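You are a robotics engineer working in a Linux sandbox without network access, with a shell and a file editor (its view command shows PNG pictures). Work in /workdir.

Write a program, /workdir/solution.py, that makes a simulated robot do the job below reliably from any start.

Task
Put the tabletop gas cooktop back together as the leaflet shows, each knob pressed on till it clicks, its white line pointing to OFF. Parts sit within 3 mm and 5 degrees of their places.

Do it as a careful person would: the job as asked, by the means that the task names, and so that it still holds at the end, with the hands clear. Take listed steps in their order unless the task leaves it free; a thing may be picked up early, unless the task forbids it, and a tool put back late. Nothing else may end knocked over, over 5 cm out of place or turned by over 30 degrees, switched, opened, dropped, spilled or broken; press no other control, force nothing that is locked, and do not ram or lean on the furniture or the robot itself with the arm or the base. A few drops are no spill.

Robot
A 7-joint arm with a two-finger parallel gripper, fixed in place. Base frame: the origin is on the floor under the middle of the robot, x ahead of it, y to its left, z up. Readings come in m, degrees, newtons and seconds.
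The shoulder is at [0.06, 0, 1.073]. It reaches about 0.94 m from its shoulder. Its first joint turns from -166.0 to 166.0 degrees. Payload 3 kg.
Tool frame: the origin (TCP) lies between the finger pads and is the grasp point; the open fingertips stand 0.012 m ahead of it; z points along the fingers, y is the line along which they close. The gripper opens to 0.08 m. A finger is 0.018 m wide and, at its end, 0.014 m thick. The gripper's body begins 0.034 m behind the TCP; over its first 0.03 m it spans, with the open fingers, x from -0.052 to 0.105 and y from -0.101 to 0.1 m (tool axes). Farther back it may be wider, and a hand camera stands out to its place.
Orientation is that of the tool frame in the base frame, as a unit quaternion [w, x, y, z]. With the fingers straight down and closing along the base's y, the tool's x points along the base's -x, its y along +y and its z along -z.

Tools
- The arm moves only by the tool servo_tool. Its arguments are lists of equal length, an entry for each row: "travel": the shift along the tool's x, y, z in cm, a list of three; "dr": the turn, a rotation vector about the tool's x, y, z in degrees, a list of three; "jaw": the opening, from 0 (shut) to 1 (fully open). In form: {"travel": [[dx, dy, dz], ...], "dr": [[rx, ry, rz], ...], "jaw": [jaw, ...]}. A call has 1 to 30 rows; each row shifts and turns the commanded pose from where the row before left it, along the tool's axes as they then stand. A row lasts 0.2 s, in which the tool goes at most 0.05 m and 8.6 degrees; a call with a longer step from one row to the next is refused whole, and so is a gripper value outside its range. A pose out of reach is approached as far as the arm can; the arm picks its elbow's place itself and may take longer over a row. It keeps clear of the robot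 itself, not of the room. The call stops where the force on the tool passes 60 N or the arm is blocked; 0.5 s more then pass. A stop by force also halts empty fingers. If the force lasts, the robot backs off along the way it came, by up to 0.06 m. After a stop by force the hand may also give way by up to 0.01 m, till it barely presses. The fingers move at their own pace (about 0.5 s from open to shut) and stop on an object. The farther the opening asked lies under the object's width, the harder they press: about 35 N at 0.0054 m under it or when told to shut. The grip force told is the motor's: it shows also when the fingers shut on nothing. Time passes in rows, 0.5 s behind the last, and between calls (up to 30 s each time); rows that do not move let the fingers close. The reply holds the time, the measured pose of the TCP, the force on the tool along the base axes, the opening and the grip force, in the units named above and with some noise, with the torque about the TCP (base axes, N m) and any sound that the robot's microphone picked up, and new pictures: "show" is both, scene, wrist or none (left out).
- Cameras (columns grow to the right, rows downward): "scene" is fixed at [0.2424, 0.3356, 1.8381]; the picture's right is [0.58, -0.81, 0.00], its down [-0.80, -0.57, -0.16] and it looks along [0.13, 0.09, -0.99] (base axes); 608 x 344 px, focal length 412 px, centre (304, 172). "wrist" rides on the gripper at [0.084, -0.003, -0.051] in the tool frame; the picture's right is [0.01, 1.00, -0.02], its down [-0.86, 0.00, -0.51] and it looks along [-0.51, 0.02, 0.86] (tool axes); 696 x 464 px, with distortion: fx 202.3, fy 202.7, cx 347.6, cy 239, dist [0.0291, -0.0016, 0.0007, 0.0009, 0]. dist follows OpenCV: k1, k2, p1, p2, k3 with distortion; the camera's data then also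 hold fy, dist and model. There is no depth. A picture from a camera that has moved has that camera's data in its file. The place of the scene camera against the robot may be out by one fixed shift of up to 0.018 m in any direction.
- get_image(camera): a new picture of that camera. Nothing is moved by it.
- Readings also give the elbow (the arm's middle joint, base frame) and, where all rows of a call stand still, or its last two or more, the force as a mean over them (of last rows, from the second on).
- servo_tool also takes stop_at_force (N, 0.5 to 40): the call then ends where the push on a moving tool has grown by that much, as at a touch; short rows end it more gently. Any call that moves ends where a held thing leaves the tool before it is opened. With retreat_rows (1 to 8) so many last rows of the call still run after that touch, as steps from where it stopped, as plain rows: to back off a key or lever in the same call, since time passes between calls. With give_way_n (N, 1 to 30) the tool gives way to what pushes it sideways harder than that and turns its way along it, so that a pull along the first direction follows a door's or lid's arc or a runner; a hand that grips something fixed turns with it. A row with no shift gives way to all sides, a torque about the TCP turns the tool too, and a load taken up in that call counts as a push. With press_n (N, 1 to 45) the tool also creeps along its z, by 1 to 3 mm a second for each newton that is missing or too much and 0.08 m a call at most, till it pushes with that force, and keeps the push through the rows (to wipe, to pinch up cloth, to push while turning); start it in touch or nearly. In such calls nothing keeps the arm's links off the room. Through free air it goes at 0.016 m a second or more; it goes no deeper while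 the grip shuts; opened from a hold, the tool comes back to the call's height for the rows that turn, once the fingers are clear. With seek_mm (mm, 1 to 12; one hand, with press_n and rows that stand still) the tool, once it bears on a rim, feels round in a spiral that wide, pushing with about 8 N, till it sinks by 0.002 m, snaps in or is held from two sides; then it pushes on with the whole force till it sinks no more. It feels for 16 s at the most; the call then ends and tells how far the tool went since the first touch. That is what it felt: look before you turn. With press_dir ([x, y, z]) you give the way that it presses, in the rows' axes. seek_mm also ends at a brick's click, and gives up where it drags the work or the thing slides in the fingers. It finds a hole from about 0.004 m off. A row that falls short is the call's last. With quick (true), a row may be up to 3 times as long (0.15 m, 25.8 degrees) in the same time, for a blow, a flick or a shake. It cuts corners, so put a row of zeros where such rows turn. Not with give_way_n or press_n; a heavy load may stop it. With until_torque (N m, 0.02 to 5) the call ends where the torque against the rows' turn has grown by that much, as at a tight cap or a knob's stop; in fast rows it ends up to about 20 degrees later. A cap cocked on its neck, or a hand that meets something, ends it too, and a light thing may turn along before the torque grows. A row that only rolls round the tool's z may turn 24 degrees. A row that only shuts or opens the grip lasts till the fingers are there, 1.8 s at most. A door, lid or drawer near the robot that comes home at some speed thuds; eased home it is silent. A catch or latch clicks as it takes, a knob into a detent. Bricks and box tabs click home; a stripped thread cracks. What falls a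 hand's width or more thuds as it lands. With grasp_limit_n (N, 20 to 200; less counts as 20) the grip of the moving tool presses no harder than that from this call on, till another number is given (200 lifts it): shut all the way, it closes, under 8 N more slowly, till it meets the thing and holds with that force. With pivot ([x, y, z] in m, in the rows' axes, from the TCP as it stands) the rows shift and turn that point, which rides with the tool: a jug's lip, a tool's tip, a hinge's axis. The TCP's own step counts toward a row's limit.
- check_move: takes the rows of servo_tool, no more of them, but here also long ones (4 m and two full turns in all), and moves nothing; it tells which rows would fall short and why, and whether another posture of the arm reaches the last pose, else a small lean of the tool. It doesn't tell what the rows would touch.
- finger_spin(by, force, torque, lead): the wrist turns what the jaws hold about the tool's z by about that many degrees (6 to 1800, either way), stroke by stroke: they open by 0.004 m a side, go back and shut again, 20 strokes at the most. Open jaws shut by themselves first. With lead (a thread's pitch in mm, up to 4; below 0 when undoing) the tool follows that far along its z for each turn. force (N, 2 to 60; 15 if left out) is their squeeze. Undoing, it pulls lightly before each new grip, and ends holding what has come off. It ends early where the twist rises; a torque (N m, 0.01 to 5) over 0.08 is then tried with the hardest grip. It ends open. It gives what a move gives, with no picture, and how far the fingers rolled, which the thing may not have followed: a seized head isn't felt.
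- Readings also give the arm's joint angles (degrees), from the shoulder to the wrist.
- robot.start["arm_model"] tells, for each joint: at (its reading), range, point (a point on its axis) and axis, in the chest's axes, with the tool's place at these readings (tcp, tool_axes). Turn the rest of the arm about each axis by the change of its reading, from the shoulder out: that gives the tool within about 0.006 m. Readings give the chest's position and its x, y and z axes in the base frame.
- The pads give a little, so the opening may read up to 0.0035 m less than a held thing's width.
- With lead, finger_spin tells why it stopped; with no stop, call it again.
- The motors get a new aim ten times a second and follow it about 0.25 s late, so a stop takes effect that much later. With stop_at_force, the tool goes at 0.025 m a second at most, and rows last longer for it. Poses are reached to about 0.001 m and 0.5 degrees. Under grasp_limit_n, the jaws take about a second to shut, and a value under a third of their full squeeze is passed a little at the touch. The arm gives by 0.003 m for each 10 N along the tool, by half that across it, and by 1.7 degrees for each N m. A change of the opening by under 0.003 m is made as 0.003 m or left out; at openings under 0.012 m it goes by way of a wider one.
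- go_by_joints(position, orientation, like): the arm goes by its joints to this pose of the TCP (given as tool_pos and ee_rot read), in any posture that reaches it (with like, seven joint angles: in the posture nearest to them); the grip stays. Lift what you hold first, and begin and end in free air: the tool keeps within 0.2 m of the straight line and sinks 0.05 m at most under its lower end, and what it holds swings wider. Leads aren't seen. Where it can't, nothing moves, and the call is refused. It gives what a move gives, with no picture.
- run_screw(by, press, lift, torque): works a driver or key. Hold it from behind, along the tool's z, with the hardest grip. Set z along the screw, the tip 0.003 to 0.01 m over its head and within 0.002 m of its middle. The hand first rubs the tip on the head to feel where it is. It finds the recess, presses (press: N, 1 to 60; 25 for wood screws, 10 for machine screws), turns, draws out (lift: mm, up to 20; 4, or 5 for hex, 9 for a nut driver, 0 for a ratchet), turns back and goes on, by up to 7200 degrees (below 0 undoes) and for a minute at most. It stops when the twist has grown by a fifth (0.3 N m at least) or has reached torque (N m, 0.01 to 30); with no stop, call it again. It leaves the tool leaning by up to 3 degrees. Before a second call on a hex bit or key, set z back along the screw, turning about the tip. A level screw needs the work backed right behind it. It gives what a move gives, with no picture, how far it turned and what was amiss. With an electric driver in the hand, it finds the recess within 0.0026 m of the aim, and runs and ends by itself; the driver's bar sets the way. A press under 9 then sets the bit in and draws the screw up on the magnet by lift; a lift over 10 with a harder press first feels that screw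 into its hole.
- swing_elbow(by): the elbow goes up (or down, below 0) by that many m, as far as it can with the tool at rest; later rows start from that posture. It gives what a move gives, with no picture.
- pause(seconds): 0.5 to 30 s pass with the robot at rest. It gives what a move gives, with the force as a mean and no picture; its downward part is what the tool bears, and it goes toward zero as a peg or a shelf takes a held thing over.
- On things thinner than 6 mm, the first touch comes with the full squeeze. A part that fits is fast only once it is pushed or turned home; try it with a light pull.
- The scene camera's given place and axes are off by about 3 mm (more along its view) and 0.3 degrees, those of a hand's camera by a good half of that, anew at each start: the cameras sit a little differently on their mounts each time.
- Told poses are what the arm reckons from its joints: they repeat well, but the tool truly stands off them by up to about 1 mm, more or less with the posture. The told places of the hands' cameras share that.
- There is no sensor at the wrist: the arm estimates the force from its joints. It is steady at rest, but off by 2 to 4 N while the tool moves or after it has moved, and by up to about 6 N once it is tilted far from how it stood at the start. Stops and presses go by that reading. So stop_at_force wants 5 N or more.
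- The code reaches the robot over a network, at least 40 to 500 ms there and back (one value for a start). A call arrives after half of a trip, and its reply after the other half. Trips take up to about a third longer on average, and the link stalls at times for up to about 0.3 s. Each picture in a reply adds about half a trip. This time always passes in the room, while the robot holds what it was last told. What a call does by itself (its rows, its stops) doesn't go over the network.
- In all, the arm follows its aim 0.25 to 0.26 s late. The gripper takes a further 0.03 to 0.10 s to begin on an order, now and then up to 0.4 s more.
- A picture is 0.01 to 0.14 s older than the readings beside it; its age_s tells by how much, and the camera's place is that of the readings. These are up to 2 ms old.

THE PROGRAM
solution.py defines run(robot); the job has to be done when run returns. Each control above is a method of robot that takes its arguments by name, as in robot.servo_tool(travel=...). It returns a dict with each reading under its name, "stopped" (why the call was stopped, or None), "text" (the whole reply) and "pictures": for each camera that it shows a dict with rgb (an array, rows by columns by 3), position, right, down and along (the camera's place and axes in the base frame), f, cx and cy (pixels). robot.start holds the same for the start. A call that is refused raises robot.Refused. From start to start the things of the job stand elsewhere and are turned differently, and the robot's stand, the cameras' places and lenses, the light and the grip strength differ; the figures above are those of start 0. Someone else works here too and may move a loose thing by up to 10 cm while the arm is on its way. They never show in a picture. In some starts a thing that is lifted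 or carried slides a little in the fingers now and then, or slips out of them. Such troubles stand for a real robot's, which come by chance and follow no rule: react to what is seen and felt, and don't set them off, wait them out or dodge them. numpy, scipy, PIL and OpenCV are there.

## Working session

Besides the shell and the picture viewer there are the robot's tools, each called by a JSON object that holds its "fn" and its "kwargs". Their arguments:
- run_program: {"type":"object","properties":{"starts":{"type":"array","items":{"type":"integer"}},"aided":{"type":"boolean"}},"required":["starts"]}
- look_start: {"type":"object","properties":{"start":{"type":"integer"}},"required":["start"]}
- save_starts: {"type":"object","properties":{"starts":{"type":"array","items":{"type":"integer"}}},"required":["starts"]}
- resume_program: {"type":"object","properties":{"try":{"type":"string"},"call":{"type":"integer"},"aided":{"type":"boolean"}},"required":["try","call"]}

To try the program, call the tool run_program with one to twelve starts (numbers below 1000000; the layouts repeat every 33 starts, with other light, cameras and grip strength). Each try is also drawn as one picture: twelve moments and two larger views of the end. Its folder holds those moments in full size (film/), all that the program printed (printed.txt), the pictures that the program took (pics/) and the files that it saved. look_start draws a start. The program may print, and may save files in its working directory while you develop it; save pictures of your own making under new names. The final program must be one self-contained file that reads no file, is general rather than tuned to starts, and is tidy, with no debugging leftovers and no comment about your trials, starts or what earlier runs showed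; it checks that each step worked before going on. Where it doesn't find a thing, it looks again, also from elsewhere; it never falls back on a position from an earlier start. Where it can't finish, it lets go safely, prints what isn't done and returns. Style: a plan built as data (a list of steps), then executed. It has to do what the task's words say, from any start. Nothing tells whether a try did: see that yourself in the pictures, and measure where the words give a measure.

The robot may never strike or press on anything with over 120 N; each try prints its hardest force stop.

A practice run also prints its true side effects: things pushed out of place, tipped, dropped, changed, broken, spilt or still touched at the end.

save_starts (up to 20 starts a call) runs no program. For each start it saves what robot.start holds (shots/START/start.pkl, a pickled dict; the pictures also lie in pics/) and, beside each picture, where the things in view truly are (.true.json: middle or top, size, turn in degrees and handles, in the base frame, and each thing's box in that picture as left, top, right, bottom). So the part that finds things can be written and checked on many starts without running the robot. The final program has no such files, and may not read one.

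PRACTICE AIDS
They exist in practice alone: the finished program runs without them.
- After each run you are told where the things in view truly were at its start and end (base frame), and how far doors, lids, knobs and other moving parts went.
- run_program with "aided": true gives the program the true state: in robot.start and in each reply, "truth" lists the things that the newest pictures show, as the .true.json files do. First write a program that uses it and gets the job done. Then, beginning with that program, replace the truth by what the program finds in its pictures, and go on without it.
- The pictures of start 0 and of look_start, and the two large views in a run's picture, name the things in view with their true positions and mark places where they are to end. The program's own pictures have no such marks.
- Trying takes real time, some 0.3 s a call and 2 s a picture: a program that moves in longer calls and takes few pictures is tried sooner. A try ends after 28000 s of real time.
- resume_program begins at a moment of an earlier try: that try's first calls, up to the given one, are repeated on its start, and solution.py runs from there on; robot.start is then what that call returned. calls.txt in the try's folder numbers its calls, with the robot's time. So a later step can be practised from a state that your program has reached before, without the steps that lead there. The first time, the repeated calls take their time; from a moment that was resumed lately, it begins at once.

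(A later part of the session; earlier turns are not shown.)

View /tmp/a.png

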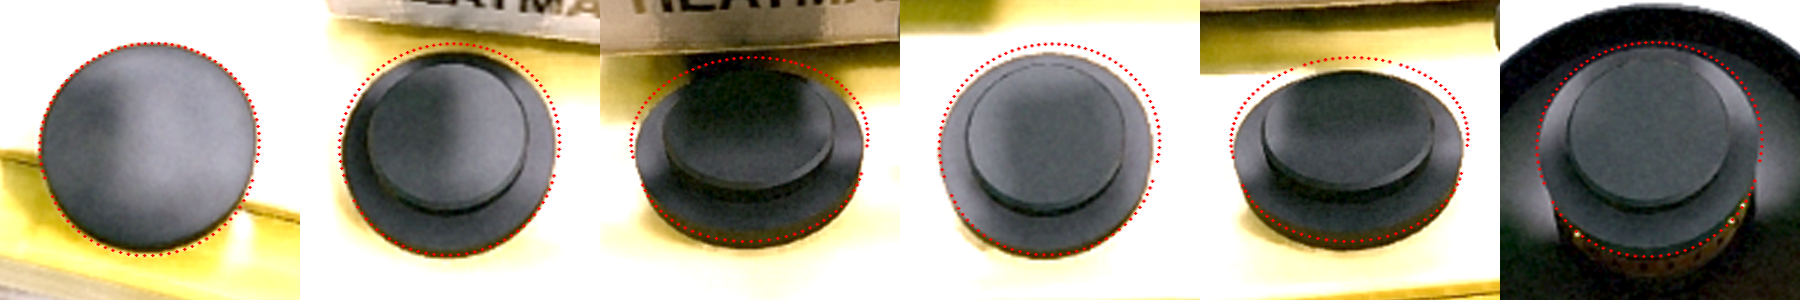

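```bash
cd /workdir && wc -l src/*.py && cat build.sh && cat src/a_geometry.py
```

```text
  313 src/a_geometry.py
  280 src/b_vision.py
  154 src/c_world.py
  144 src/d_arm.py
  703 src/e_job.py
 1594 total
#!/bin/bash
cd /workdir; cat src/[a-e]_*.py > dev/sol.py
cat dev/sol.py dev/harness.py > dev/solh.py
if [ "$1" = final ]; then cp dev/sol.py solution.py; else sed "s/^_DROP=0/_DROP=${1:-0}/" dev/solh.py > solution.py; fi
"""Puts the tabletop gas cooktop together in the order of its leaflet.

Every part is found by fitting its shape to the edges in the hand camera's pictures: where it
lies, how it sits in the fingers, and how it stands once it is put down.
Lengths are in mm, angles in degrees, and poses are 4 x 4 matrices in the base frame.
"""
import functools
import itertools
import re
from dataclasses import dataclass

import cv2
import numpy as np
from scipy.spatial.transform import Rotation


# ---------------------------------------------------------------------------- poses

UP = np.array([0.0, 0.0, 1.0])


def unit(v):
    return v / np.maximum(np.linalg.norm(v, axis=-1, keepdims=True), 1e-12)


def wrap(angle, low=-180.0):
    return (angle - low) % 360.0 + low


def direction(angle):
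    return np.array([np.cos(np.radians(angle)), np.sin(np.radians(angle)), 0.0])


def bearing(v):
    return float(np.degrees(np.arctan2(v[1], v[0])))


def rotation(vector):
    return cv2.Rodrigues(np.radians(np.asarray(vector, float)))[0]


def rotation_vector(matrix):
    return Rotation.from_matrix(matrix[:3, :3]).as_rotvec(degrees=True)


def frame(place=(0, 0, 0), yaw=0.0, tilt=(0, 0, 0)):
    pose = np.eye(4)
    pose[:3, :3] = rotation((0, 0, yaw)) @ rotation(tilt)
    pose[:3, 3] = place
    return pose


def inverse(pose):
    return np.linalg.inv(pose)


def apply(pose, points):
    return np.asarray(points, float) @ pose[:3, :3].T + pose[:3, 3]


def shifted(pose, by):
    return frame(by) @ pose


def turned(pose, vector, about):
    """The pose turned by a rotation vector about a point."""
    return frame(about, tilt=vector) @ shifted(pose, -np.asarray(about))


def lean(pose):
    """How far the pose's z is from upright."""
    return float(np.degrees(np.arccos(np.clip(pose[2, 2], -1, 1))))


def gap(a, b):
    return float(np.linalg.norm(a[:3, 3] - b[:3, 3]))


def angle_between(a, b):
    return float(np.linalg.norm(rotation_vector(inverse(a) @ b)))


def grid(*axes):
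    return np.stack(np.meshgrid(*axes, indexing="ij"), -1).reshape(-1, len(axes)).astype(float)


# ---------------------------------------------------------------------------- shapes
# An edge sample is a row: point, tangent, the normals of its two faces, the way out of the
# body, whether it shows also inside the outline, and the sign of the step in brightness.

def edge_rows(point, tangent, first, second, crease=False, sign=0, out=None):
    out = unit(first + second) if out is None else out
    columns = [np.broadcast_to(c, point.shape) for c in (point, tangent, first, second, out)]
    return np.hstack(columns + [np.tile([float(crease), sign], (len(point), 1))])


def along(a, b, spacing):
    count = max(1, round(np.linalg.norm(b - a) / spacing))
    return a + (b - a) * ((np.arange(count) + 0.5) / count)[:, None]


class Section:
    """A counter-clockwise polygon that tells quickly which points it holds."""

    def __init__(self, corners):
        self.corners = np.array(corners, float)
        sides = np.roll(self.corners, -1, 0) - self.corners
        self.normals = unit(sides[:, ::-1] * (1, -1))
        self.low = self.corners.min(0) - 1
        self.cells = np.zeros((np.ptp(self.corners, axis=0) * 4 + 9).astype(int)[::-1], np.uint8)
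        cv2.fillPoly(self.cells, [np.round((self.corners - self.low) * 4).astype(np.int32)], 1)

    def holds(self, a, b):
        rows, columns = self.cells.shape
        i = np.clip((b - self.low[1]) * 4 + 0.5, 0, rows - 1).astype(np.intp)
        j = np.clip((a - self.low[0]) * 4 + 0.5, 0, columns - 1).astype(np.intp)
        return self.cells[i, j] > 0


class Round:
    """A solid of revolution with a (radius, height) profile."""

    def __init__(self, profile, creases=(), sign=1, spacing=3.0):
        self.section = Section(profile)
        normals, rows = self.section.normals, []
        for i, (radius, height) in enumerate(self.section.corners):
            if radius > 0:
                count = int(np.clip(2 * np.pi * radius / spacing, 12, 96))
                out = np.array([direction(a) for a in np.arange(count) * 360 / count])
                faces = [out * n[0] + UP * n[1] for n in (normals[i - 1], normals[i])]
                rows.append(edge_rows(out * radius + UP * height, np.cross(UP, out),
                                      *faces, i in creases, sign))
        self.edges = np.vstack(rows)

    def holds(self, points):
        return self.section.holds(np.hypot(points[..., 0], points[..., 1]), points[..., 2])


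class Slab:
    """An upright plate with bevelled edges and an (along, height) profile."""

    def __init__(self, profile, thickness, bevel, yaw=0.0, sign=1, spacing=3.0):
        self.section, self.axes = Section(profile), rotation((0, 0, yaw))
        self.half = thickness / 2 - bevel / 2
        ahead, across = self.axes[:, 0], self.axes[:, 1]
        corners, normals = (v[:, :1] * ahead + v[:, 1:] * UP
                            for v in (self.section.corners, self.section.normals))
        mitre = normals + np.roll(normals, 1, 0)
        inset = corners - bevel * mitre / (mitre * normals).sum(1, keepdims=True)
        inner, rows = thickness / 2 - bevel, []
        for i, normal in enumerate(normals):
            j = (i + 1) % len(corners)
            tangent = unit(corners[j] - corners[i])
            for side in (across, -across):
                slope = unit(normal + side)
                rows.append(edge_rows(along(corners[i], corners[j], spacing) + side * inner,
                                      tangent, normal, slope, sign=sign))
                rows.append(edge_rows(along(inset[i], inset[j], spacing) + side * thickness / 2,
                                      tangent, slope, side, sign=sign))
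            rows.append(edge_rows(corners[i] + along(-across * inner, across * inner, spacing),
                                  across, normals[i - 1], normal, sign=sign))
        self.edges = np.vstack(rows)

    def holds(self, points):
        p = points @ self.axes
        return (np.abs(p[..., 1]) < self.half) & self.section.holds(p[..., 0], p[..., 2])


class Stripe:
    """A white rectangle painted on a level face."""

    def __init__(self, x, y, height):
        corners = np.array([(x[0], y[0], height), (x[1], y[0], height),
                            (x[1], y[1], height), (x[0], y[1], height)], float)
        self.edges = np.vstack([
            edge_rows(along(a, b, 1.5), unit(b - a), UP, UP, True, -1, np.cross(unit(b - a), UP))
            for a, b in zip(corners, np.roll(corners, -1, 0))])

    def holds(self, points):
        return np.zeros(points.shape[:-1], bool)


class Shape:
    """A rigid body made of solids. It looks the same again after `period` degrees (0: round)."""

    def __init__(self, kind, solids, period=0, colour="black"):
        self.kind, self.solids, self.period, self.colour = kind, solids, period, colour
        self.edges = np.vstack([s.edges for s in solids])
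        points = self.edges[:, :3]
        self.radius = float(np.hypot(points[:, 0], points[:, 1]).max())
        self.height = float(points[:, 2].max())
        self.middle = UP * (self.height + points[:, 2].min()) / 2
        self.extent = float(np.linalg.norm(points - self.middle, axis=1).max())

    def cloud(self):
        """Points that fill the body."""
        points = self.edges[:, :3]
        cells = grid(*[np.arange(a + 0.5, b, 1.9) for a, b in zip(points.min(0), points.max(0))])
        return np.vstack([points, cells[self.holds(cells)]])

    def holds(self, points):
        return np.any([s.holds(points) for s in self.solids], 0)

    def blocks(self, starts, ways):
        """Which rays meet the body."""
        offset = self.middle - starts
        nearest = (offset * ways).sum(1)
        chord = self.extent ** 2 - (offset ** 2).sum(1) + nearest ** 2
        met = np.zeros(len(starts), bool)
        near = np.flatnonzero((chord > 0) & (nearest + np.sqrt(np.abs(chord)) > 0))
        if len(near):
            half = np.sqrt(chord[near])
            depths = np.linspace(np.maximum(nearest[near] - half, 0), nearest[near] + half,
                                 int(np.clip(self.extent, 24, 64)), axis=1)
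            met[near] = self.holds(starts[near, None] + ways[near, None] * depths[..., None]).any(1)
        return met


class Assembly:
    """Shapes that move as one with the cooktop, as (shape, pose) pairs in its frame."""
    colour, middle = "steel", np.zeros(3)

    def __init__(self, members):
        self.members, edges = members, []
        for shape, pose in members:
            rows = shape.edges.copy()
            rows[:, :15] = (rows[:, :15].reshape(-1, 5, 3) @ pose[:3, :3].T).reshape(-1, 15)
            rows[:, :3] += pose[:3, 3]
            edges.append(rows[(rows[:, 2] > MIRRORED) | (shape.kind == "fitting")])
        self.kind, self.edges = "fitting", np.vstack(edges)

    def blocks(self, starts, ways):
        return np.any([shape.blocks(apply(inverse(pose), starts), ways @ pose[:3, :3])
                       for shape, pose in self.members], 0)


def drip_bowl(outer, hole):
    return Shape("bowl", [Round([
        (hole + 1.1, 0), (outer - 0.7, 0), (outer, 0.7), (outer, 17.3), (outer - 0.8, 18.1),
        (outer - 3, 18.1), (outer - 3, 3), (hole + 3, 3), (hole + 3, 8), (hole, 8), (hole, 1.1)], spacing=4)])


def burner_head(outer):
    return Shape("head", [Round([
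        (outer - 16.4, 0), (outer - 12, 0), (outer - 12, 8.3), (outer, 8.3), (outer, 20),
        (outer - 5.05, 20), (outer - 6.6, 18.5), (outer - 6.6, 13), (outer - 16.4, 13)],
        creases=(4, 5, 6, 8), sign=0)], colour="brass")


def burner_cap(outer):
    return Shape("cap", [Round([
        (0, 0), (outer - 8.5, 0), (outer - 8.5, 5.8), (outer, 5.8), (outer, 13.6), (outer - 2, 15.1),
        (0, 15.9)], spacing=2)], colour="dark")


def pan_support(outer, tip):
    inner = outer - 7.2
    ring = Round([(inner + 1.6, 0), (outer, 0), (outer, 12.2), (outer - 0.8, 13),
                  (inner + 0.8, 13), (inner, 12.2), (inner, 1.6)], spacing=4)
    prong = [(inner + 1.3, 11), (outer, 11), (outer, 48.4), (outer - 3.6, 52), (tip + 1, 52),
             (tip, 51), (tip, 45.4), (outer - 8.8, 40.1)]
    return Shape("support", [ring] + [Slab(prong, 7.1, 0.7, yaw, spacing=5)
                                      for yaw in (45, 135, 225, 315)], period=90)


def control_knob():
    skirt = Round([(0, 0), (16.9, 0), (17.3, 0.4), (16.5, 9.3), (14.9, 11.1), (0, 11.1)], spacing=2)
    bar = Slab([(-15.8, 8), (15.8, 8), (15.8, 24.3), (13.9, 26.2), (-13.9, 26.2), (-15.8, 24.3)],
               12.9, 1.9, 90, spacing=2)
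    return Shape("knob", [skirt, bar, Stripe((-1.35, 1.35), (1.9, 14.65), 26.6)], period=360)


def burner_cup(outer):
    return Shape("fitting", [Round([
        (outer - 8.7, 0), (outer, 0), (outer, 14.6), (outer - 1.4, 16.2), (outer - 7.4, 16.2),
        (outer - 8.7, 14.6)], creases=(2, 3, 4, 5), sign=0, spacing=4)], colour="steel")


# The cooktop's frame: origin in the middle of its plate, x to the right, y to the back (OFF).
LARGE_BURNER, SMALL_BURNER = (-105, 30), (115, 30)
LEFT_STEM, RIGHT_STEM = (-45, -88), (45, -88)
PLATE = np.array([210.0, 120.0])                    # half sizes
BOARD, BOARD_MIDDLE = np.array([450.0, 175.0]), np.array([0.0, -42.0])
BOARD_LEVEL, TABLE_LEVEL, TABLE_FRONT = -50.0, -58.0, -265.0
MIRRORED = 5.0      # up to this height, what stands on the plate runs on into its mirror image

HOUSING = Shape("fitting", [Slab([(-210, -3.5), (210, -3.5), (210, -3), (207, 0), (-207, 0),
                                  (-210, -3)], 236, 0.1, sign=0, spacing=12)], colour="steel")
COLLAR = Shape("fitting", [Round([(0, 0), (11.55, 0), (11.55, 2), (0, 2)], spacing=1.5)])
STEM = Shape("fitting", [Round([(0, 2), (3, 2), (3, 12.5), (1.8, 15), (0, 15)], sign=0)], colour="steel")
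FITTINGS = Assembly([(shape, frame((*at, 0))) for shape, at in [
    (burner_cup(26.9), LARGE_BURNER), (burner_cup(19.9), SMALL_BURNER),
    *itertools.product((COLLAR, STEM), (LEFT_STEM, RIGHT_STEM))]])
LARGE_BOWL, SMALL_BOWL = drip_bowl(63.9, 28.1), drip_bowl(53.9, 21.1)
LARGE_HEAD, SMALL_HEAD = burner_head(28.55), burner_head(21.55)
LARGE_CAP, SMALL_CAP = burner_cap(29), burner_cap(22)
LARGE_SUPPORT, SMALL_SUPPORT = pan_support(72.5, 25.1), pan_support(62.5, 18.1)
KNOB = control_knob()
LEAFLET = Shape("leaflet", [Slab([(0, 3), (5, 0), (153, 262), (148, 265)], 420, 0.1, 90, sign=0, spacing=8)],
                colour="white")


def hand_boxes(opening):
    """The fingers, the gripper's body and its camera, as (low, high) corners in the tool frame."""
    w = opening / 2
    finger = [((-9, w, -6), (9, w + 14.5, 12)), ((-9.5, w + 6, -14), (9.5, w + 21, -6)),
              ((-11, w + 7, -34), (11, w + 27, -14))]
    other = [((a[0], -b[1], a[2]), (b[0], -a[1], b[2])) for a, b in finger]
    body = [((-24, -101, -64), (24, 101, -34)), ((-52, -101, -90), (45, 101, -48)),
            ((24, -22, -90), (105, 22, -34))]
    return np.array(finger + other + body, float)
```

```bash
cd /workdir && cat src/b_vision.py src/c_world.py
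```

```text
# ---------------------------------------------------------------------------- seeing

GAMMA = 2.2     # an edge lies where the light, not the picture's value, changes fastest


class View:
    """A picture with its camera and, for the hand camera, the hand that is in the way."""

    def __init__(self, picture, tool=None, opening=80.0, correction=np.eye(4)):
        u, _, vt = np.linalg.svd(np.array([picture[k] for k in ("right", "down", "along")]).T)
        self.told = frame(np.array(picture["position"]) * 1000)
        self.told[:3, :3] = u @ vt
        self.camera = self.told @ correction
        self.focal = np.array([picture["f"], picture.get("fy", picture["f"])])
        self.centre = np.array([picture["cx"], picture["cy"]])
        self.distortion = picture.get("dist", np.zeros(5))
        light = np.asarray(picture["rgb"], np.float32) ** GAMMA
        self.image = cv2.GaussianBlur(light, (0, 0), 0.6) ** (1 / GAMMA)
        self.tool, self.opening = tool, opening

    @property
    def eye(self):
        return self.camera[:3, 3]

    def project(self, points):
        q = (points - self.eye) @ self.camera[:3, :3]
        depth = np.maximum(q[..., 2], 1e-3)
        x, y = q[..., 0] / depth, q[..., 1] / depth
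        k1, k2, p1, p2, k3 = self.distortion
        r2 = np.minimum(x * x + y * y, 6.0)
        gain = 1 + r2 * (k1 + r2 * (k2 + r2 * k3))
        return np.stack([x * gain + 2 * p1 * x * y + p2 * (r2 + 2 * x * x),
                         y * gain + 2 * p2 * x * y + p1 * (r2 + 2 * y * y)], -1) * self.focal + self.centre

    def sample(self, pixels):
        """Colours at a two-dimensional array of pixels."""
        return cv2.remap(self.image, np.clip(pixels, -1e4, 1e4).astype(np.float32), None,
                         cv2.INTER_LINEAR, borderMode=cv2.BORDER_REPLICATE)

    def shows(self, points, margin=2.5):
        """Which points are in the picture and neither behind nor before the hand."""
        pixels = self.project(points)
        seen = ((pixels > 4) & (pixels < np.array(self.image.shape[1::-1]) - 5)).all(-1)
        if self.tool is not None:
            to_tool = inverse(self.tool)
            eye = apply(to_tool, self.eye)
            ways = apply(to_tool, points) - eye + 1e-9
            for low, high in hand_boxes(self.opening)[:7]:
                a, b = (low - margin - eye) / ways, (high + margin - eye) / ways
                seen &= np.minimum(a, b).max(-1) > np.maximum(a, b).min(-1)
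        return seen

    def pixel_size(self, point):
        return float(np.linalg.norm(point - self.eye) / self.focal[0])

    def plan(self, pose, half, cell):
        """The picture as seen from straight above on the pose's xy plane, and where it is valid."""
        xs, ys = (np.arange(-h, h + cell / 2, cell) for h in half)
        points = apply(pose, grid(xs, ys, [0])).reshape(len(xs), len(ys), 3)
        return points, self.sample(self.project(points)), self.shows(points)


@dataclass
class Trace:
    """The edges of a body that a view should show."""
    rows: np.ndarray        # the edge samples, in the body's frame
    signs: np.ndarray       # +1 where it is brighter outside, -1 inside, 0 either
    share: float            # the part of the edges that nothing else hides

    def pixels(self, view, pose):
        """Points in the room, their pixels and the edges' outward normals in the picture."""
        points = apply(pose, self.rows[:, :3])
        pixels = view.project(points)
        tangents, outs = (view.project(points + self.rows[:, k:k + 3] @ pose[:3, :3].T * 0.1) - pixels
                          for k in (3, 12))
        normals = unit(tangents)[:, ::-1] * (1, -1)
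        return points, pixels, normals * np.where((normals * outs).sum(1) < 0, -1, 1)[:, None]


def trace(shape, pose, view, others=(), most=None):
    """The visible edges of a shape; `others` are (shape, pose) pairs that may hide or back it."""
    rows = shape.edges
    eye = apply(inverse(pose), view.eye)
    ways = unit(eye - rows[:, :3])
    first, second = (rows[:, 6:9] * ways).sum(1), (rows[:, 9:12] * ways).sum(1)
    keep = np.flatnonzero((first * second < 0) | ((rows[:, 15] > 0) & (np.minimum(first, second) > 0.05)))
    if most:
        keep = keep[::max(1, len(keep) // most)]
    rows, ways = rows[keep], ways[keep]
    starts = rows[:, :3] + unit(rows[:, 6:9] + rows[:, 9:12]) * 0.6
    beside = starts + unit(rows[:, 12:15] - ways * (rows[:, 12:15] * ways).sum(1, keepdims=True))
    keep = ~shape.blocks(starts, ways)
    backed = np.flatnonzero(keep & (rows[:, 16] > 0))
    keep[backed] = ~shape.blocks(beside[backed], -ways[backed])
    rows, outside, inside = rows[keep], apply(pose, beside[keep]), apply(pose, (3 * starts - 2 * beside)[keep])
    keep, signs, outline = view.shows(outside), rows[:, 16].copy(), rows[:, 16] > 0
    for other, other_pose in others:
        to_other = inverse(other_pose)
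        starts = apply(to_other, outside)
        ways = unit(apply(to_other, view.eye) - starts)
        if other is HOUSING:
            on_plate = (np.abs(starts - ways * starts[:, 2:] / ways[:, 2:])[:, :2] < PLATE).all(1)
            keep &= ~on_plate | (starts[:, 2] > MIRRORED) | (shape.kind == "fitting")
            continue
        keep &= ~other.blocks(starts + 2 * ways, ways)
        backed = other.blocks(starts, -ways) & outline
        signs[backed] = 0
        if shape.colour == "black" and other.colour in ("black", "dark"):
            keep &= ~backed & ~(other.blocks(apply(to_other, inside), -ways) & outline)
    return Trace(rows[keep], signs[keep], float(keep.mean()) if len(keep) else 0.0)


def step_size(step, signs):
    return np.where(signs == 0, np.linalg.norm(step, axis=-1) / np.sqrt(3), step.mean(-1) * signs)


def contrast(inside, outside, signs):
    """The step in colour across edges, relative to their brightness."""
    return step_size(outside - inside, signs) / ((inside + outside).mean(-1) / 2 + 30)


def find_edges(view, pixels, normals, signs, reach):
    """How far along each normal the clearest edge lies, and its contrast."""
    steps = np.arange(-reach - 1.25, reach + 1.3, 0.25)
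    colours = view.sample(pixels[:, None] + normals[:, None] * steps[:, None])
    strength = contrast(colours[:, :-6], colours[:, 6:], signs[:, None])
    light = colours ** GAMMA
    slope = step_size(light[:, 6:] - light[:, :-6], signs[:, None])
    steps, each = steps[3:-3], np.arange(len(pixels))
    middle = slope[:, 2:-2]
    peaks = (middle >= slope[:, 1:-3]) & (middle >= slope[:, 3:-1])
    best = np.argmax(peaks * strength[:, 2:-2] * np.exp(-0.5 * (steps[2:-2] / reach) ** 2), 1) + 2
    a, b, c = slope[each, best - 2], slope[each, best], slope[each, best + 2]
    offsets = steps[best] + 0.25 * np.clip((a - c) / np.minimum(a - 2 * b + c, -1e-6), -1, 1)
    return offsets, strength[each, best] * peaks[each, best - 2]


def edge_equations(edges, pose, view, reach, pivot):
    """Weighted rows of the misfit: its slopes by the body's and the camera's shift and turn."""
    points, pixels, normals = edges.pixels(view, pose)
    offsets, strength = find_edges(view, pixels, normals, edges.signs, reach)
    pull = np.stack([((view.project(points + axis * 0.1) - pixels) * normals).sum(1) * 10
                     for axis in np.eye(3)], 1)
    axes, degree = view.camera[:3, :3], np.radians(1)
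    slopes = np.hstack([pull, np.cross(points - pivot, pull) * degree,
                        -pull @ axes, -np.cross(points - view.eye, pull) @ axes * degree])
    weights = np.clip((strength - 0.03) / 0.15, 0, 1) * min(1.0, 80 / len(points)) / 0.4 ** 2
    return slopes, offsets, weights


def fit(shapes, guess, views, spread, others=(), axes=np.eye(3), pivot=None, prior=None,
        reaches=(5, 4, 3, 2, 1.5, 1.5), camera_spread=None):
    """The pose at which the shapes' edges lie best on those in the views.

    `spread` tells how far it may lie from `prior`, in shifts and turns along `axes`.
    With `camera_spread` the views' common camera error is solved for too, and applied to them.
    """
    pose, prior = guess, guess if prior is None else prior
    pivot = apply(inverse(prior), apply(prior, shapes[0].middle) if pivot is None else pivot)
    to_axes = np.kron(np.eye(2), axes.T)
    stiffness = np.zeros((12, 12))
    stiffness[:6, :6] = to_axes.T @ np.diag(1 / np.square(spread)) @ to_axes
    stiffness[6:, 6:] = np.diag(1 / np.square(camera_spread or [1e-4] * 6))
    for turn, reach in enumerate(reaches):
        if turn % 2 == 0:
            traces = [(trace(s, pose, v, others), v) for v in views for s in shapes]
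            traces = [(t, v) for t, v in traces if len(t.rows) > 3]
        if not traces:
            break
        centre = apply(pose, pivot)
        slopes, offsets, weights = map(np.concatenate, zip(*[
            edge_equations(t, pose, v, reach, centre) for t, v in traces]))
        correction = inverse(views[0].told) @ views[0].camera if camera_spread else np.eye(4)
        so_far = np.r_[centre - apply(prior, pivot), rotation_vector(pose @ inverse(prior)),
                       correction[:3, 3], rotation_vector(correction)]
        step = np.zeros(12)
        for scale in np.array([1.0, 0.5, 0.3, 0.25]) * reach:
            weighted = slopes.T * weights / (1 + ((offsets - slopes @ step) / scale) ** 2) ** 2
            step = np.linalg.solve(weighted @ slopes + stiffness, weighted @ offsets - stiffness @ so_far)
        pose = shifted(turned(pose, step[3:6], centre), step[:3])
        if camera_spread:
            for view in views:
                view.camera = view.camera @ frame(step[6:9], tilt=step[9:])
    return pose


def agreement(shape, pose, views, others=()):
    """The part of the shape's visible edges that the views bear out; 0 if too few are visible."""
    hits, share = [], 0.0
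    for view in views:
        edges = trace(shape, pose, view, others)
        if len(edges.rows) > 8:
            _, pixels, normals = edges.pixels(view, pose)
            offsets, strength = find_edges(view, pixels, normals, edges.signs, 1.5)
            needed = np.where(edges.signs > 0, 0.2, 0.07)
            hits.append(np.clip(2 - np.abs(offsets) / 0.6, 0, 1) * np.clip(strength / needed, 0, 1) ** 2)
            share += edges.share
    return float(np.concatenate(hits).mean() * min(1.0, share / 0.35)) if hits else 0.0


def best_starts(shape, poses, shifts, view, cell, others=(), count=3):
    """Of the poses, each moved by each shift, the few whose edges show most contrast."""
    found = []
    for pose in poses:
        edges = trace(shape, pose, view, others, most=110)
        if len(edges.rows) < 8:
            continue
        points, _, normals = edges.pixels(view, pose)
        pixels = view.project(points + shifts[:, None])
        across = normals * max(1.2, 0.7 * cell / view.pixel_size(pose[:3, 3]))
        steps = contrast(view.sample(pixels - across), view.sample(pixels + across), edges.signs)
        scores = np.clip(steps / np.where(edges.signs > 0, 0.7, 0.35), -0.5, 1).mean(1)
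        found.append((scores.max() * min(1.0, edges.share / 0.35), shifted(pose, shifts[scores.argmax()])))
    return [pose for _, pose in sorted(found, key=lambda f: -f[0])[:count]]


def peaks(score, count, apart):
    """Indices of the highest separate maxima of a map."""
    top = (score >= cv2.dilate(score, np.ones((apart, apart), np.uint8))) & (score > 0)
    found = np.argwhere(top)
    return [tuple(i) for i in found[np.argsort(-score[top])[:count]]]


def cooktop_guesses(view, centre, levels):
    """Poses at which a bare metal rectangle of the plate's size is surrounded by wood."""
    cell, found = 6.0, []
    a, b = (PLATE / cell).astype(int)
    for level in levels:
        points, colours, valid = view.plan(frame((*centre[:2], level)), (900, 900), cell)
        wood = np.clip((colours[..., 0] - colours[..., 2]) / (colours.sum(-1) + 30) / 0.15, 0, 1)
        layers = np.dstack([wood, np.minimum(colours.mean(-1) / 70, 1)]) * valid[..., None]
        layers = np.dstack([layers[..., 0], layers[..., 1] * (1 - layers[..., 0])]).astype(np.float32)
        middle = (np.array(wood.shape) - 1) / 2
        for yaw in range(0, 180, 4):
            warp = cv2.getRotationMatrix2D(tuple(middle), -yaw, 1)
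            wood, metal = cv2.split(cv2.warpAffine(layers, warp, valid.shape))
            ends, sides = (cv2.blur(wood - metal, size) for size in ((2 * b, 3), (3, 2 * a)))
            score = 2 * cv2.blur(metal, (2 * b, 2 * a))
            for sign in (-1, 1):
                score += (np.roll(ends, sign * (a + 2), 0) - np.roll(ends, sign * (a - 2), 0)) / 2
                score += (np.roll(sides, sign * (b + 2), 1) - np.roll(sides, sign * (b - 2), 1)) / 4
            for index in peaks(score, 2, 15):
                pose = frame((*centre[:2], level), yaw) @ frame((*(index - middle) * cell, 0))
                found.append((score[index], pose))
    guesses = []
    for _, pose in sorted(found, key=lambda f: -f[0]):
        if all(gap(pose, g) > 45 for g in guesses):
            guesses.append(pose)
    return [g @ frame(yaw=flip) for g in guesses[:4] for flip in (0, 180)]


LEVEL = (20, 20, 10, 0.01, 0.01, 10)        # spread of a pose that is known to be level


def find_cooktop(view, centre, assembly, levels=(780, 800, 820)):
    """The likeliest pose of the cooktop, with the assembly on it, and how well a view agrees."""
    best = (0.0, frame(centre))
    for guess in cooktop_guesses(view, centre, levels):
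        poses = [guess @ frame((0, 0, z), yaw) for z in (-12, 0, 12) for yaw in (-3, -1, 1, 3)]
        steps = np.arange(-30, 31, 3)
        for start in best_starts(assembly, poses, grid(steps, steps, [0]), view, 3, count=2):
            pose = fit([assembly, HOUSING], start, [view], LEVEL)
            score = agreement(assembly, pose, [view]) * agreement(HOUSING, pose, [view])
            best = max(best, (np.sqrt(score), pose), key=lambda b: b[0])
    return best


def find_leaflet(views, cooktop):
    """The pose of the leaflet behind the cooktop or, where views don't show it, the worst that it may have."""
    others = [(HOUSING, cooktop)]
    poses = [cooktop @ frame((x, y, TABLE_LEVEL), yaw)
             for x, y, yaw in grid(range(-120, 121, 60), (165, 190, 215), range(-14, 15, 2))]
    shifts = grid(range(-30, 31, 4), range(-12, 13, 4), [0]) @ cooktop[:3, :3].T
    fits = [fit([LEAFLET], start, views, (9, 9, 0.01, 0.01, 0.01, 3), others)
            for view in views for start in best_starts(LEAFLET, poses, shifts, view, 4, others, 6)]
    score, pose = max(((agreement(LEAFLET, pose, views, others), pose) for pose in fits), key=lambda f: f[0],
                      default=(0.0, None))
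    return [pose] if score > 0.6 else [cooktop @ frame((x, 145, TABLE_LEVEL)) for x in (-110, 110)]


# ---------------------------------------------------------------------------- the worktop

@dataclass(eq=False)
class Part:
    shape: Shape
    pose: np.ndarray
    score: float = 0.0
    fitted: object = None   # the step by which it was put in its place
    visits: int = 0         # how often the hand has come for it in vain


def ground(points):
    """The level of the bare plate, board or table under points of the cooktop's frame."""
    xy = points[..., :2]
    level = np.where((np.abs(xy - BOARD_MIDDLE) < BOARD).all(-1), BOARD_LEVEL, TABLE_LEVEL)
    return np.where((np.abs(xy) < PLATE).all(-1), 0.0, level)


class Relief:
    """A height map of the worktop with the things on it."""
    CELL, HALF = 2.0, np.array([760.0, 460.0])
    MARGINS = (8, 5, 3, 1)

    def __init__(self, cooktop, leaflets, bodies):
        self.cooktop, self.to_cooktop = cooktop, inverse(cooktop)
        xs, ys = (np.arange(-h, h + 1, self.CELL) for h in self.HALF)
        cells = grid(xs, ys, [0]).reshape(len(xs), len(ys), 3)
        self.solid = ground(cells).astype(np.float32)
        for shape, pose in bodies:
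            points = apply(self.to_cooktop @ pose, shape.cloud)
            np.maximum.at(self.solid, self.index(points), points[:, 2])
        self.core = cv2.erode(self.solid, np.ones((3, 3), np.uint8))
        local = np.array([apply(inverse(pose) @ cooktop, cells) for pose in leaflets])
        self.leaflet = (np.clip((local[..., 1] + 15) * 1.85, 0, 280) * (np.abs(local[..., 0]) < 225)).max(0)
        heights = np.maximum(self.solid, TABLE_LEVEL + self.leaflet).astype(np.float32)
        self.grown = {m: cv2.dilate(heights, cv2.getStructuringElement(cv2.MORPH_ELLIPSE, (m | 1, m | 1)))
                      + m / 2 for m in self.MARGINS}

    def index(self, points):
        cells = np.round((np.clip(points[..., :2], -self.HALF, self.HALF) + self.HALF) / self.CELL)
        return cells[..., 0].astype(int), cells[..., 1].astype(int)

    def over(self, heights, points):
        points = apply(self.to_cooktop, points)
        return float((points[..., 2] - heights[self.index(points)]).min())

    def headroom(self, points, margin=None):
        """How far the points could sink before they touch, or come within the margin."""
        return self.over(self.grown[margin] if margin else self.solid, points)

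    def room(self, points):
        """The widest margin that the points keep, or 0."""
        return next((m for m in self.MARGINS if self.headroom(points, m) > 0), 0)

    def rested(self, shape, pose):
        """The pose raised or lowered till the shape rests on, or nests in, what is there."""
        points = apply(pose, shape.cloud)
        return shifted(pose, -UP * min(self.over(self.solid, points), self.over(self.core, points), key=abs))


def darkness(colours, brass):
    """How much like the black, or the brass, parts colours are."""
    if brass:
        return np.log((colours[..., :2].mean(-1) + 25) / (colours[..., 2] + 25)) - 0.3 * np.log(colours[..., 2] + 25)
    return -np.log(colours.max(-1) + 25)


def part_spots(shape, view, relief, centre, half, count):
    """Places around a centre at which something of the shape's size and colour lies."""
    cell, spots = 2.5, []
    height = 8 if shape.kind == "support" else 0.7 * shape.height
    hole = {"bowl": 0.45, "support": 0.89}.get(shape.kind, 0) * shape.radius
    steps = np.arange(-36, 37) * cell
    radii = np.hypot(*np.meshgrid(steps, steps))
    body = (radii < shape.radius) & (radii >= hole)
    around = ~body & (radii < shape.radius + 11) & (radii > hole - 11)
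    kernel = (body / body.sum() - around / around.sum()).astype(np.float32)
    centre = apply(relief.to_cooktop, centre)
    for level in (BOARD_LEVEL, 0):
        plane = relief.cooktop @ frame((*centre[:2], level + height))
        points, colours, valid = view.plan(plane, np.add(half, shape.radius), cell)
        dark = darkness(colours, shape.colour == "brass")
        dark[~valid] = np.median(dark[valid]) if valid.any() else 0
        score = cv2.filter2D(dark, -1, kernel)
        local = apply(relief.to_cooktop, points)
        score[(ground(local) == 0) != (level == 0)] = 0
        score[(relief.leaflet[relief.index(local)] > 20) | (local[..., 1] < TABLE_FRONT)] = 0
        spots += [(score[i], points[i] - UP * height) for i in peaks(score, count, 9) if score[i] > 0.1]
    return [place for _, place in sorted(spots, key=lambda s: -s[0])[:count]]


def has_colour(shape, pose, view, others):
    """Whether the inside of the shape's outline is brass or black, as the shape is."""
    rows = trace(shape, pose, view, others).rows
    rows = rows[rows[:, 16] >= 0]
    if len(rows) < 8:
        return False
    colours = view.sample(view.project(apply(pose, rows[:, :3] - 2.5 * rows[:, 12:15]))[None])[0]
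    red, green, blue = np.median(colours, 0)
    if shape.colour == "brass":
        return blue < 0.62 * min(red, green) and green > 25
    return max(red, green, blue) < 125 and min(red, green) - blue < 45


def postures(shape, tilted):
    """Ways in which the shape may lie: upright at any turn, or also leaning."""
    yaws = np.arange(0, max(shape.period, 1), 10 if shape.kind == "support" else 20)
    most = min(28.0, np.degrees(np.arcsin(min(1.0, 20 / shape.radius))))
    tilts = [np.zeros(3)]
    if tilted:
        tilts = [direction(a) * most * k for a in range(0, 360, 45) for k in (0.5, 1)]
    return [frame(tilt=t) @ frame(yaw=yaw) for t in tilts for yaw in yaws]


LYING = (8, 8, 4, 8, 8, 15)         # spread of a pose that may lean
STANDING = (8, 8, 1, 0.5, 0.5, 15)  # and of one that stands flat on a known level


def stripe_contrast(pose, views):
    """How much brighter than its sides the place of a knob's white line is."""
    points = apply(pose, grid([-3.8, 0, 3.8], [5, 8.5, 12], [26.1])).reshape(3, 3, 3)
    shades = [view.sample(view.project(points)).min(-1) for view in views]
    return float(np.mean([s[1] - (s[0] + s[2]) / 2 for s in shades]))


def refine(shape, start, views, relief, others):
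    """The part that is fitted from a start, flat unless it agrees clearly better when it leans."""
    if shape is KNOB:
        start = fit([shape], start, views, LYING, others, reaches=(4, 3, 2))
        start = max((start, start @ frame(yaw=180)), key=lambda p: stripe_contrast(p, views))
    free = fit([shape], start, views, LYING, others)
    afloat = gap(free, relief.rested(shape, free))
    fits = [Part(shape, free, agreement(shape, free, views, others) - 0.04 - 0.03 * max(0.0, afloat - 4))]
    for pose in (start, free):
        if lean(pose) < 12:
            flat = relief.rested(shape, frame(pose[:3, 3], bearing(pose[:, 0])))
            flat = fit([shape], flat, views, STANDING, others, reaches=(3, 2, 1.5, 1.5))
            fits.append(Part(shape, flat, agreement(shape, flat, views, others)))
    best = max(fits, key=lambda p: p.score)
    if not has_colour(shape, best.pose, views[-1], others):
        best.score = 0.0
    return best


def part_at(shape, place, views, relief, others, tilted=False):
    """The best fit of the shape near a place."""
    poses = [relief.rested(shape, shifted(p, place - p[:3, :3] @ shape.middle))
             for p in postures(shape, tilted)]
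    steps = np.arange(-10, 11, 2)
    starts = best_starts(shape, poses, grid(steps, steps, [0]), views[-1], 2, others, 4 if tilted else 2)
    return max((refine(shape, s, views, relief, others) for s in starts),
               key=lambda p: p.score, default=Part(shape, frame(place)))
```

```bash
cd /workdir && cat src/d_arm.py
```

```text
# ---------------------------------------------------------------------------- the arm

FINGERS_DOWN = np.diag([-1.0, 1.0, -1.0, 1.0])
OPEN = 80.0
FINGERTIPS = 12.0               # ahead of the TCP


class Trouble(Exception):
    """A step went wrong in a way that a new attempt may mend."""


def hand_frame(place, heading, pitch=0.0):
    """A tool pose: fingers down, tipped by `pitch` toward `heading`, the camera behind them."""
    return frame(place, heading, (0, -pitch, 0)) @ FINGERS_DOWN


@functools.lru_cache(maxsize=32)
def hand_points(opening):
    """Points on the faces of the hand, in the tool frame."""
    found = []
    for number, (low, high) in enumerate(hand_boxes(opening)):
        spacing = 4 if number < 6 else 8
        points = grid(*[np.linspace(a, b, int((b - a) / spacing) + 2) for a, b in zip(low, high)])
        found.append(points[(np.isclose(points, high) | np.isclose(points, low) & (True, True, False)).any(1)])
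    return np.vstack(found)


class Arm:
    """Moves the robot and keeps its latest readings."""
    TWISTS = (-105.0, 200.0)    # headings of the hand, from the way out, that the last joint allows

    def __init__(self, robot):
        self.robot, self.reading, self.opening = robot, robot.start, OPEN
        model = robot.start["arm_model"]
        joints = np.array(model["point"]) * 1000
        self.shoulder = joints[0] + np.array(robot.start["chest position"]) * 1000
        self.span = np.linalg.norm(joints[3] - joints[0]) + np.linalg.norm(joints[4] - joints[3])
        wrist = (np.array(model["tcp"]) * 1000 - joints[4]) @ np.array(model["tool_axes"]).T
        self.wrist_length, self.wrist_offset = wrist[2], np.hypot(*wrist[:2])
        self.camera = inverse(self.pose) @ View(robot.start["pictures"]["wrist"]).told
        self.correction = np.eye(4)
        self.aim = self.pose        # the commanded pose
        self.clicks = 0             # how many have been heard

    @property
    def pose(self):
        w, x, y, z = self.reading["ee_rot"]
        pose = frame(np.array(self.reading["tool_pos"]) * 1000)
        pose[:3, :3] = Rotation.from_quat([x, y, z, w]).as_matrix()
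        return pose

    @property
    def width(self):
        return self.reading["width"] * 1000

    @property
    def push(self):
        """The force with which the tool bears down."""
        return self.reading["contact_force"][2]

    def look(self):
        picture = self.robot.get_image(camera="wrist")["pictures"]["wrist"]
        view = View(picture, None, self.width, self.correction)
        view.tool = view.told @ inverse(self.camera)
        return view

    def azimuth(self, place):
        return bearing(place - self.shoulder)

    def attitude(self, pose):
        """The heading of the hand, and its tilt as a level rotation vector."""
        level = (pose @ FINGERS_DOWN)[:3, :3]
        tilt = unit(np.cross(UP, level[:, 2])) * lean(level)
        return bearing(rotation(-tilt) @ level[:, 0]), tilt

    def twist(self, pose):
        return wrap(self.attitude(pose)[0] - self.azimuth(pose[:3, 3]), -132)

    def slack(self, pose):
        """How far from stretched the arm is at a pose."""
        offset = pose[:3, 3] - self.wrist_length * pose[:3, 2] - self.shoulder
        axial = offset @ pose[:3, 2]
        return self.span - np.hypot(axial, np.sqrt(offset @ offset - axial ** 2) - self.wrist_offset)

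    def reaches(self, pose, slack=3.0):
        return self.slack(pose) > slack and self.TWISTS[0] < self.twist(pose) < self.TWISTS[1]

    def path(self, start, goal, stride):
        """Poses along a straight line, with the hand turning the way that its last joint can."""
        (first, tilt), (last, goal_tilt) = self.attitude(start), self.attitude(goal)
        turn = wrap(last - first)
        if abs(turn) > 25:
            turn = (self.twist(goal) - self.twist(start)
                    + self.azimuth(goal[:3, 3]) - self.azimuth(start[:3, 3]))
        count = int(max(gap(start, goal) / stride, np.hypot(turn, np.linalg.norm(goal_tilt - tilt)) / 7.5)) + 1
        return [frame(start[:3, 3] + (goal - start)[:3, 3] * k, tilt=tilt + (goal_tilt - tilt) * k)
                @ hand_frame((0, 0, 0), first + turn * k) for k in np.arange(1, count + 1) / count]

    def servo(self, poses, **options):
        """Leads the commanded pose through poses, a row each, and tells why that was stopped."""
        for first in range(0, len(poses), 30):
            chain = [self.aim] + poses[first:first + 30]
            rows = [inverse(a) @ b for a, b in zip(chain, chain[1:])]
            self.reading = self.robot.servo_tool(
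                travel=[(row[:3, 3] / 10).tolist() for row in rows],
                dr=[rotation_vector(row).tolist() for row in rows],
                jaw=[self.opening / OPEN] * len(rows), **options)
            self.clicks += bool(re.search(r"heard:.*(snap|click)", self.reading["text"]))
            if self.reading["stopped"]:
                self.aim = self.pose
                return self.reading["stopped"]
            self.aim = self.pose if "out of reach" in self.reading["text"] else chain[-1]
        return None

    def move(self, goal, stride=40.0, **options):
        return self.servo(self.path(self.aim, goal, stride), **options)

    def go(self, goal, stride=40.0, **options):
        """Moves through free air to a pose."""
        for _ in range(3):
            stopped = self.move(goal, stride, **options)
            if stopped:
                raise Trouble(f"the arm was stopped: {stopped}")
            if gap(self.pose, goal) < 2.2 and angle_between(self.pose, goal) < 1.2:
                self.trim(0.25)
                return
            self.trim(1)
        if gap(self.pose, goal) > 5 or angle_between(self.pose, goal) > 4:
            raise Trouble("the arm didn't get to its aim")

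    def trim(self, share):
        """Makes later moves allow for a share of what the tool now stands off its aim."""
        error = inverse(self.aim) @ self.pose
        self.aim = self.aim @ frame(error[:3, 3] * share, tilt=rotation_vector(error) * share)

    def feel(self, goal, force=7.0):
        """Creeps toward a pose, and tells whether it met something on the way."""
        return bool(self.move(goal, 1.5, stop_at_force=force))

    def set_opening(self, opening):
        self.opening = min(opening, OPEN)
        self.servo([self.aim])
```

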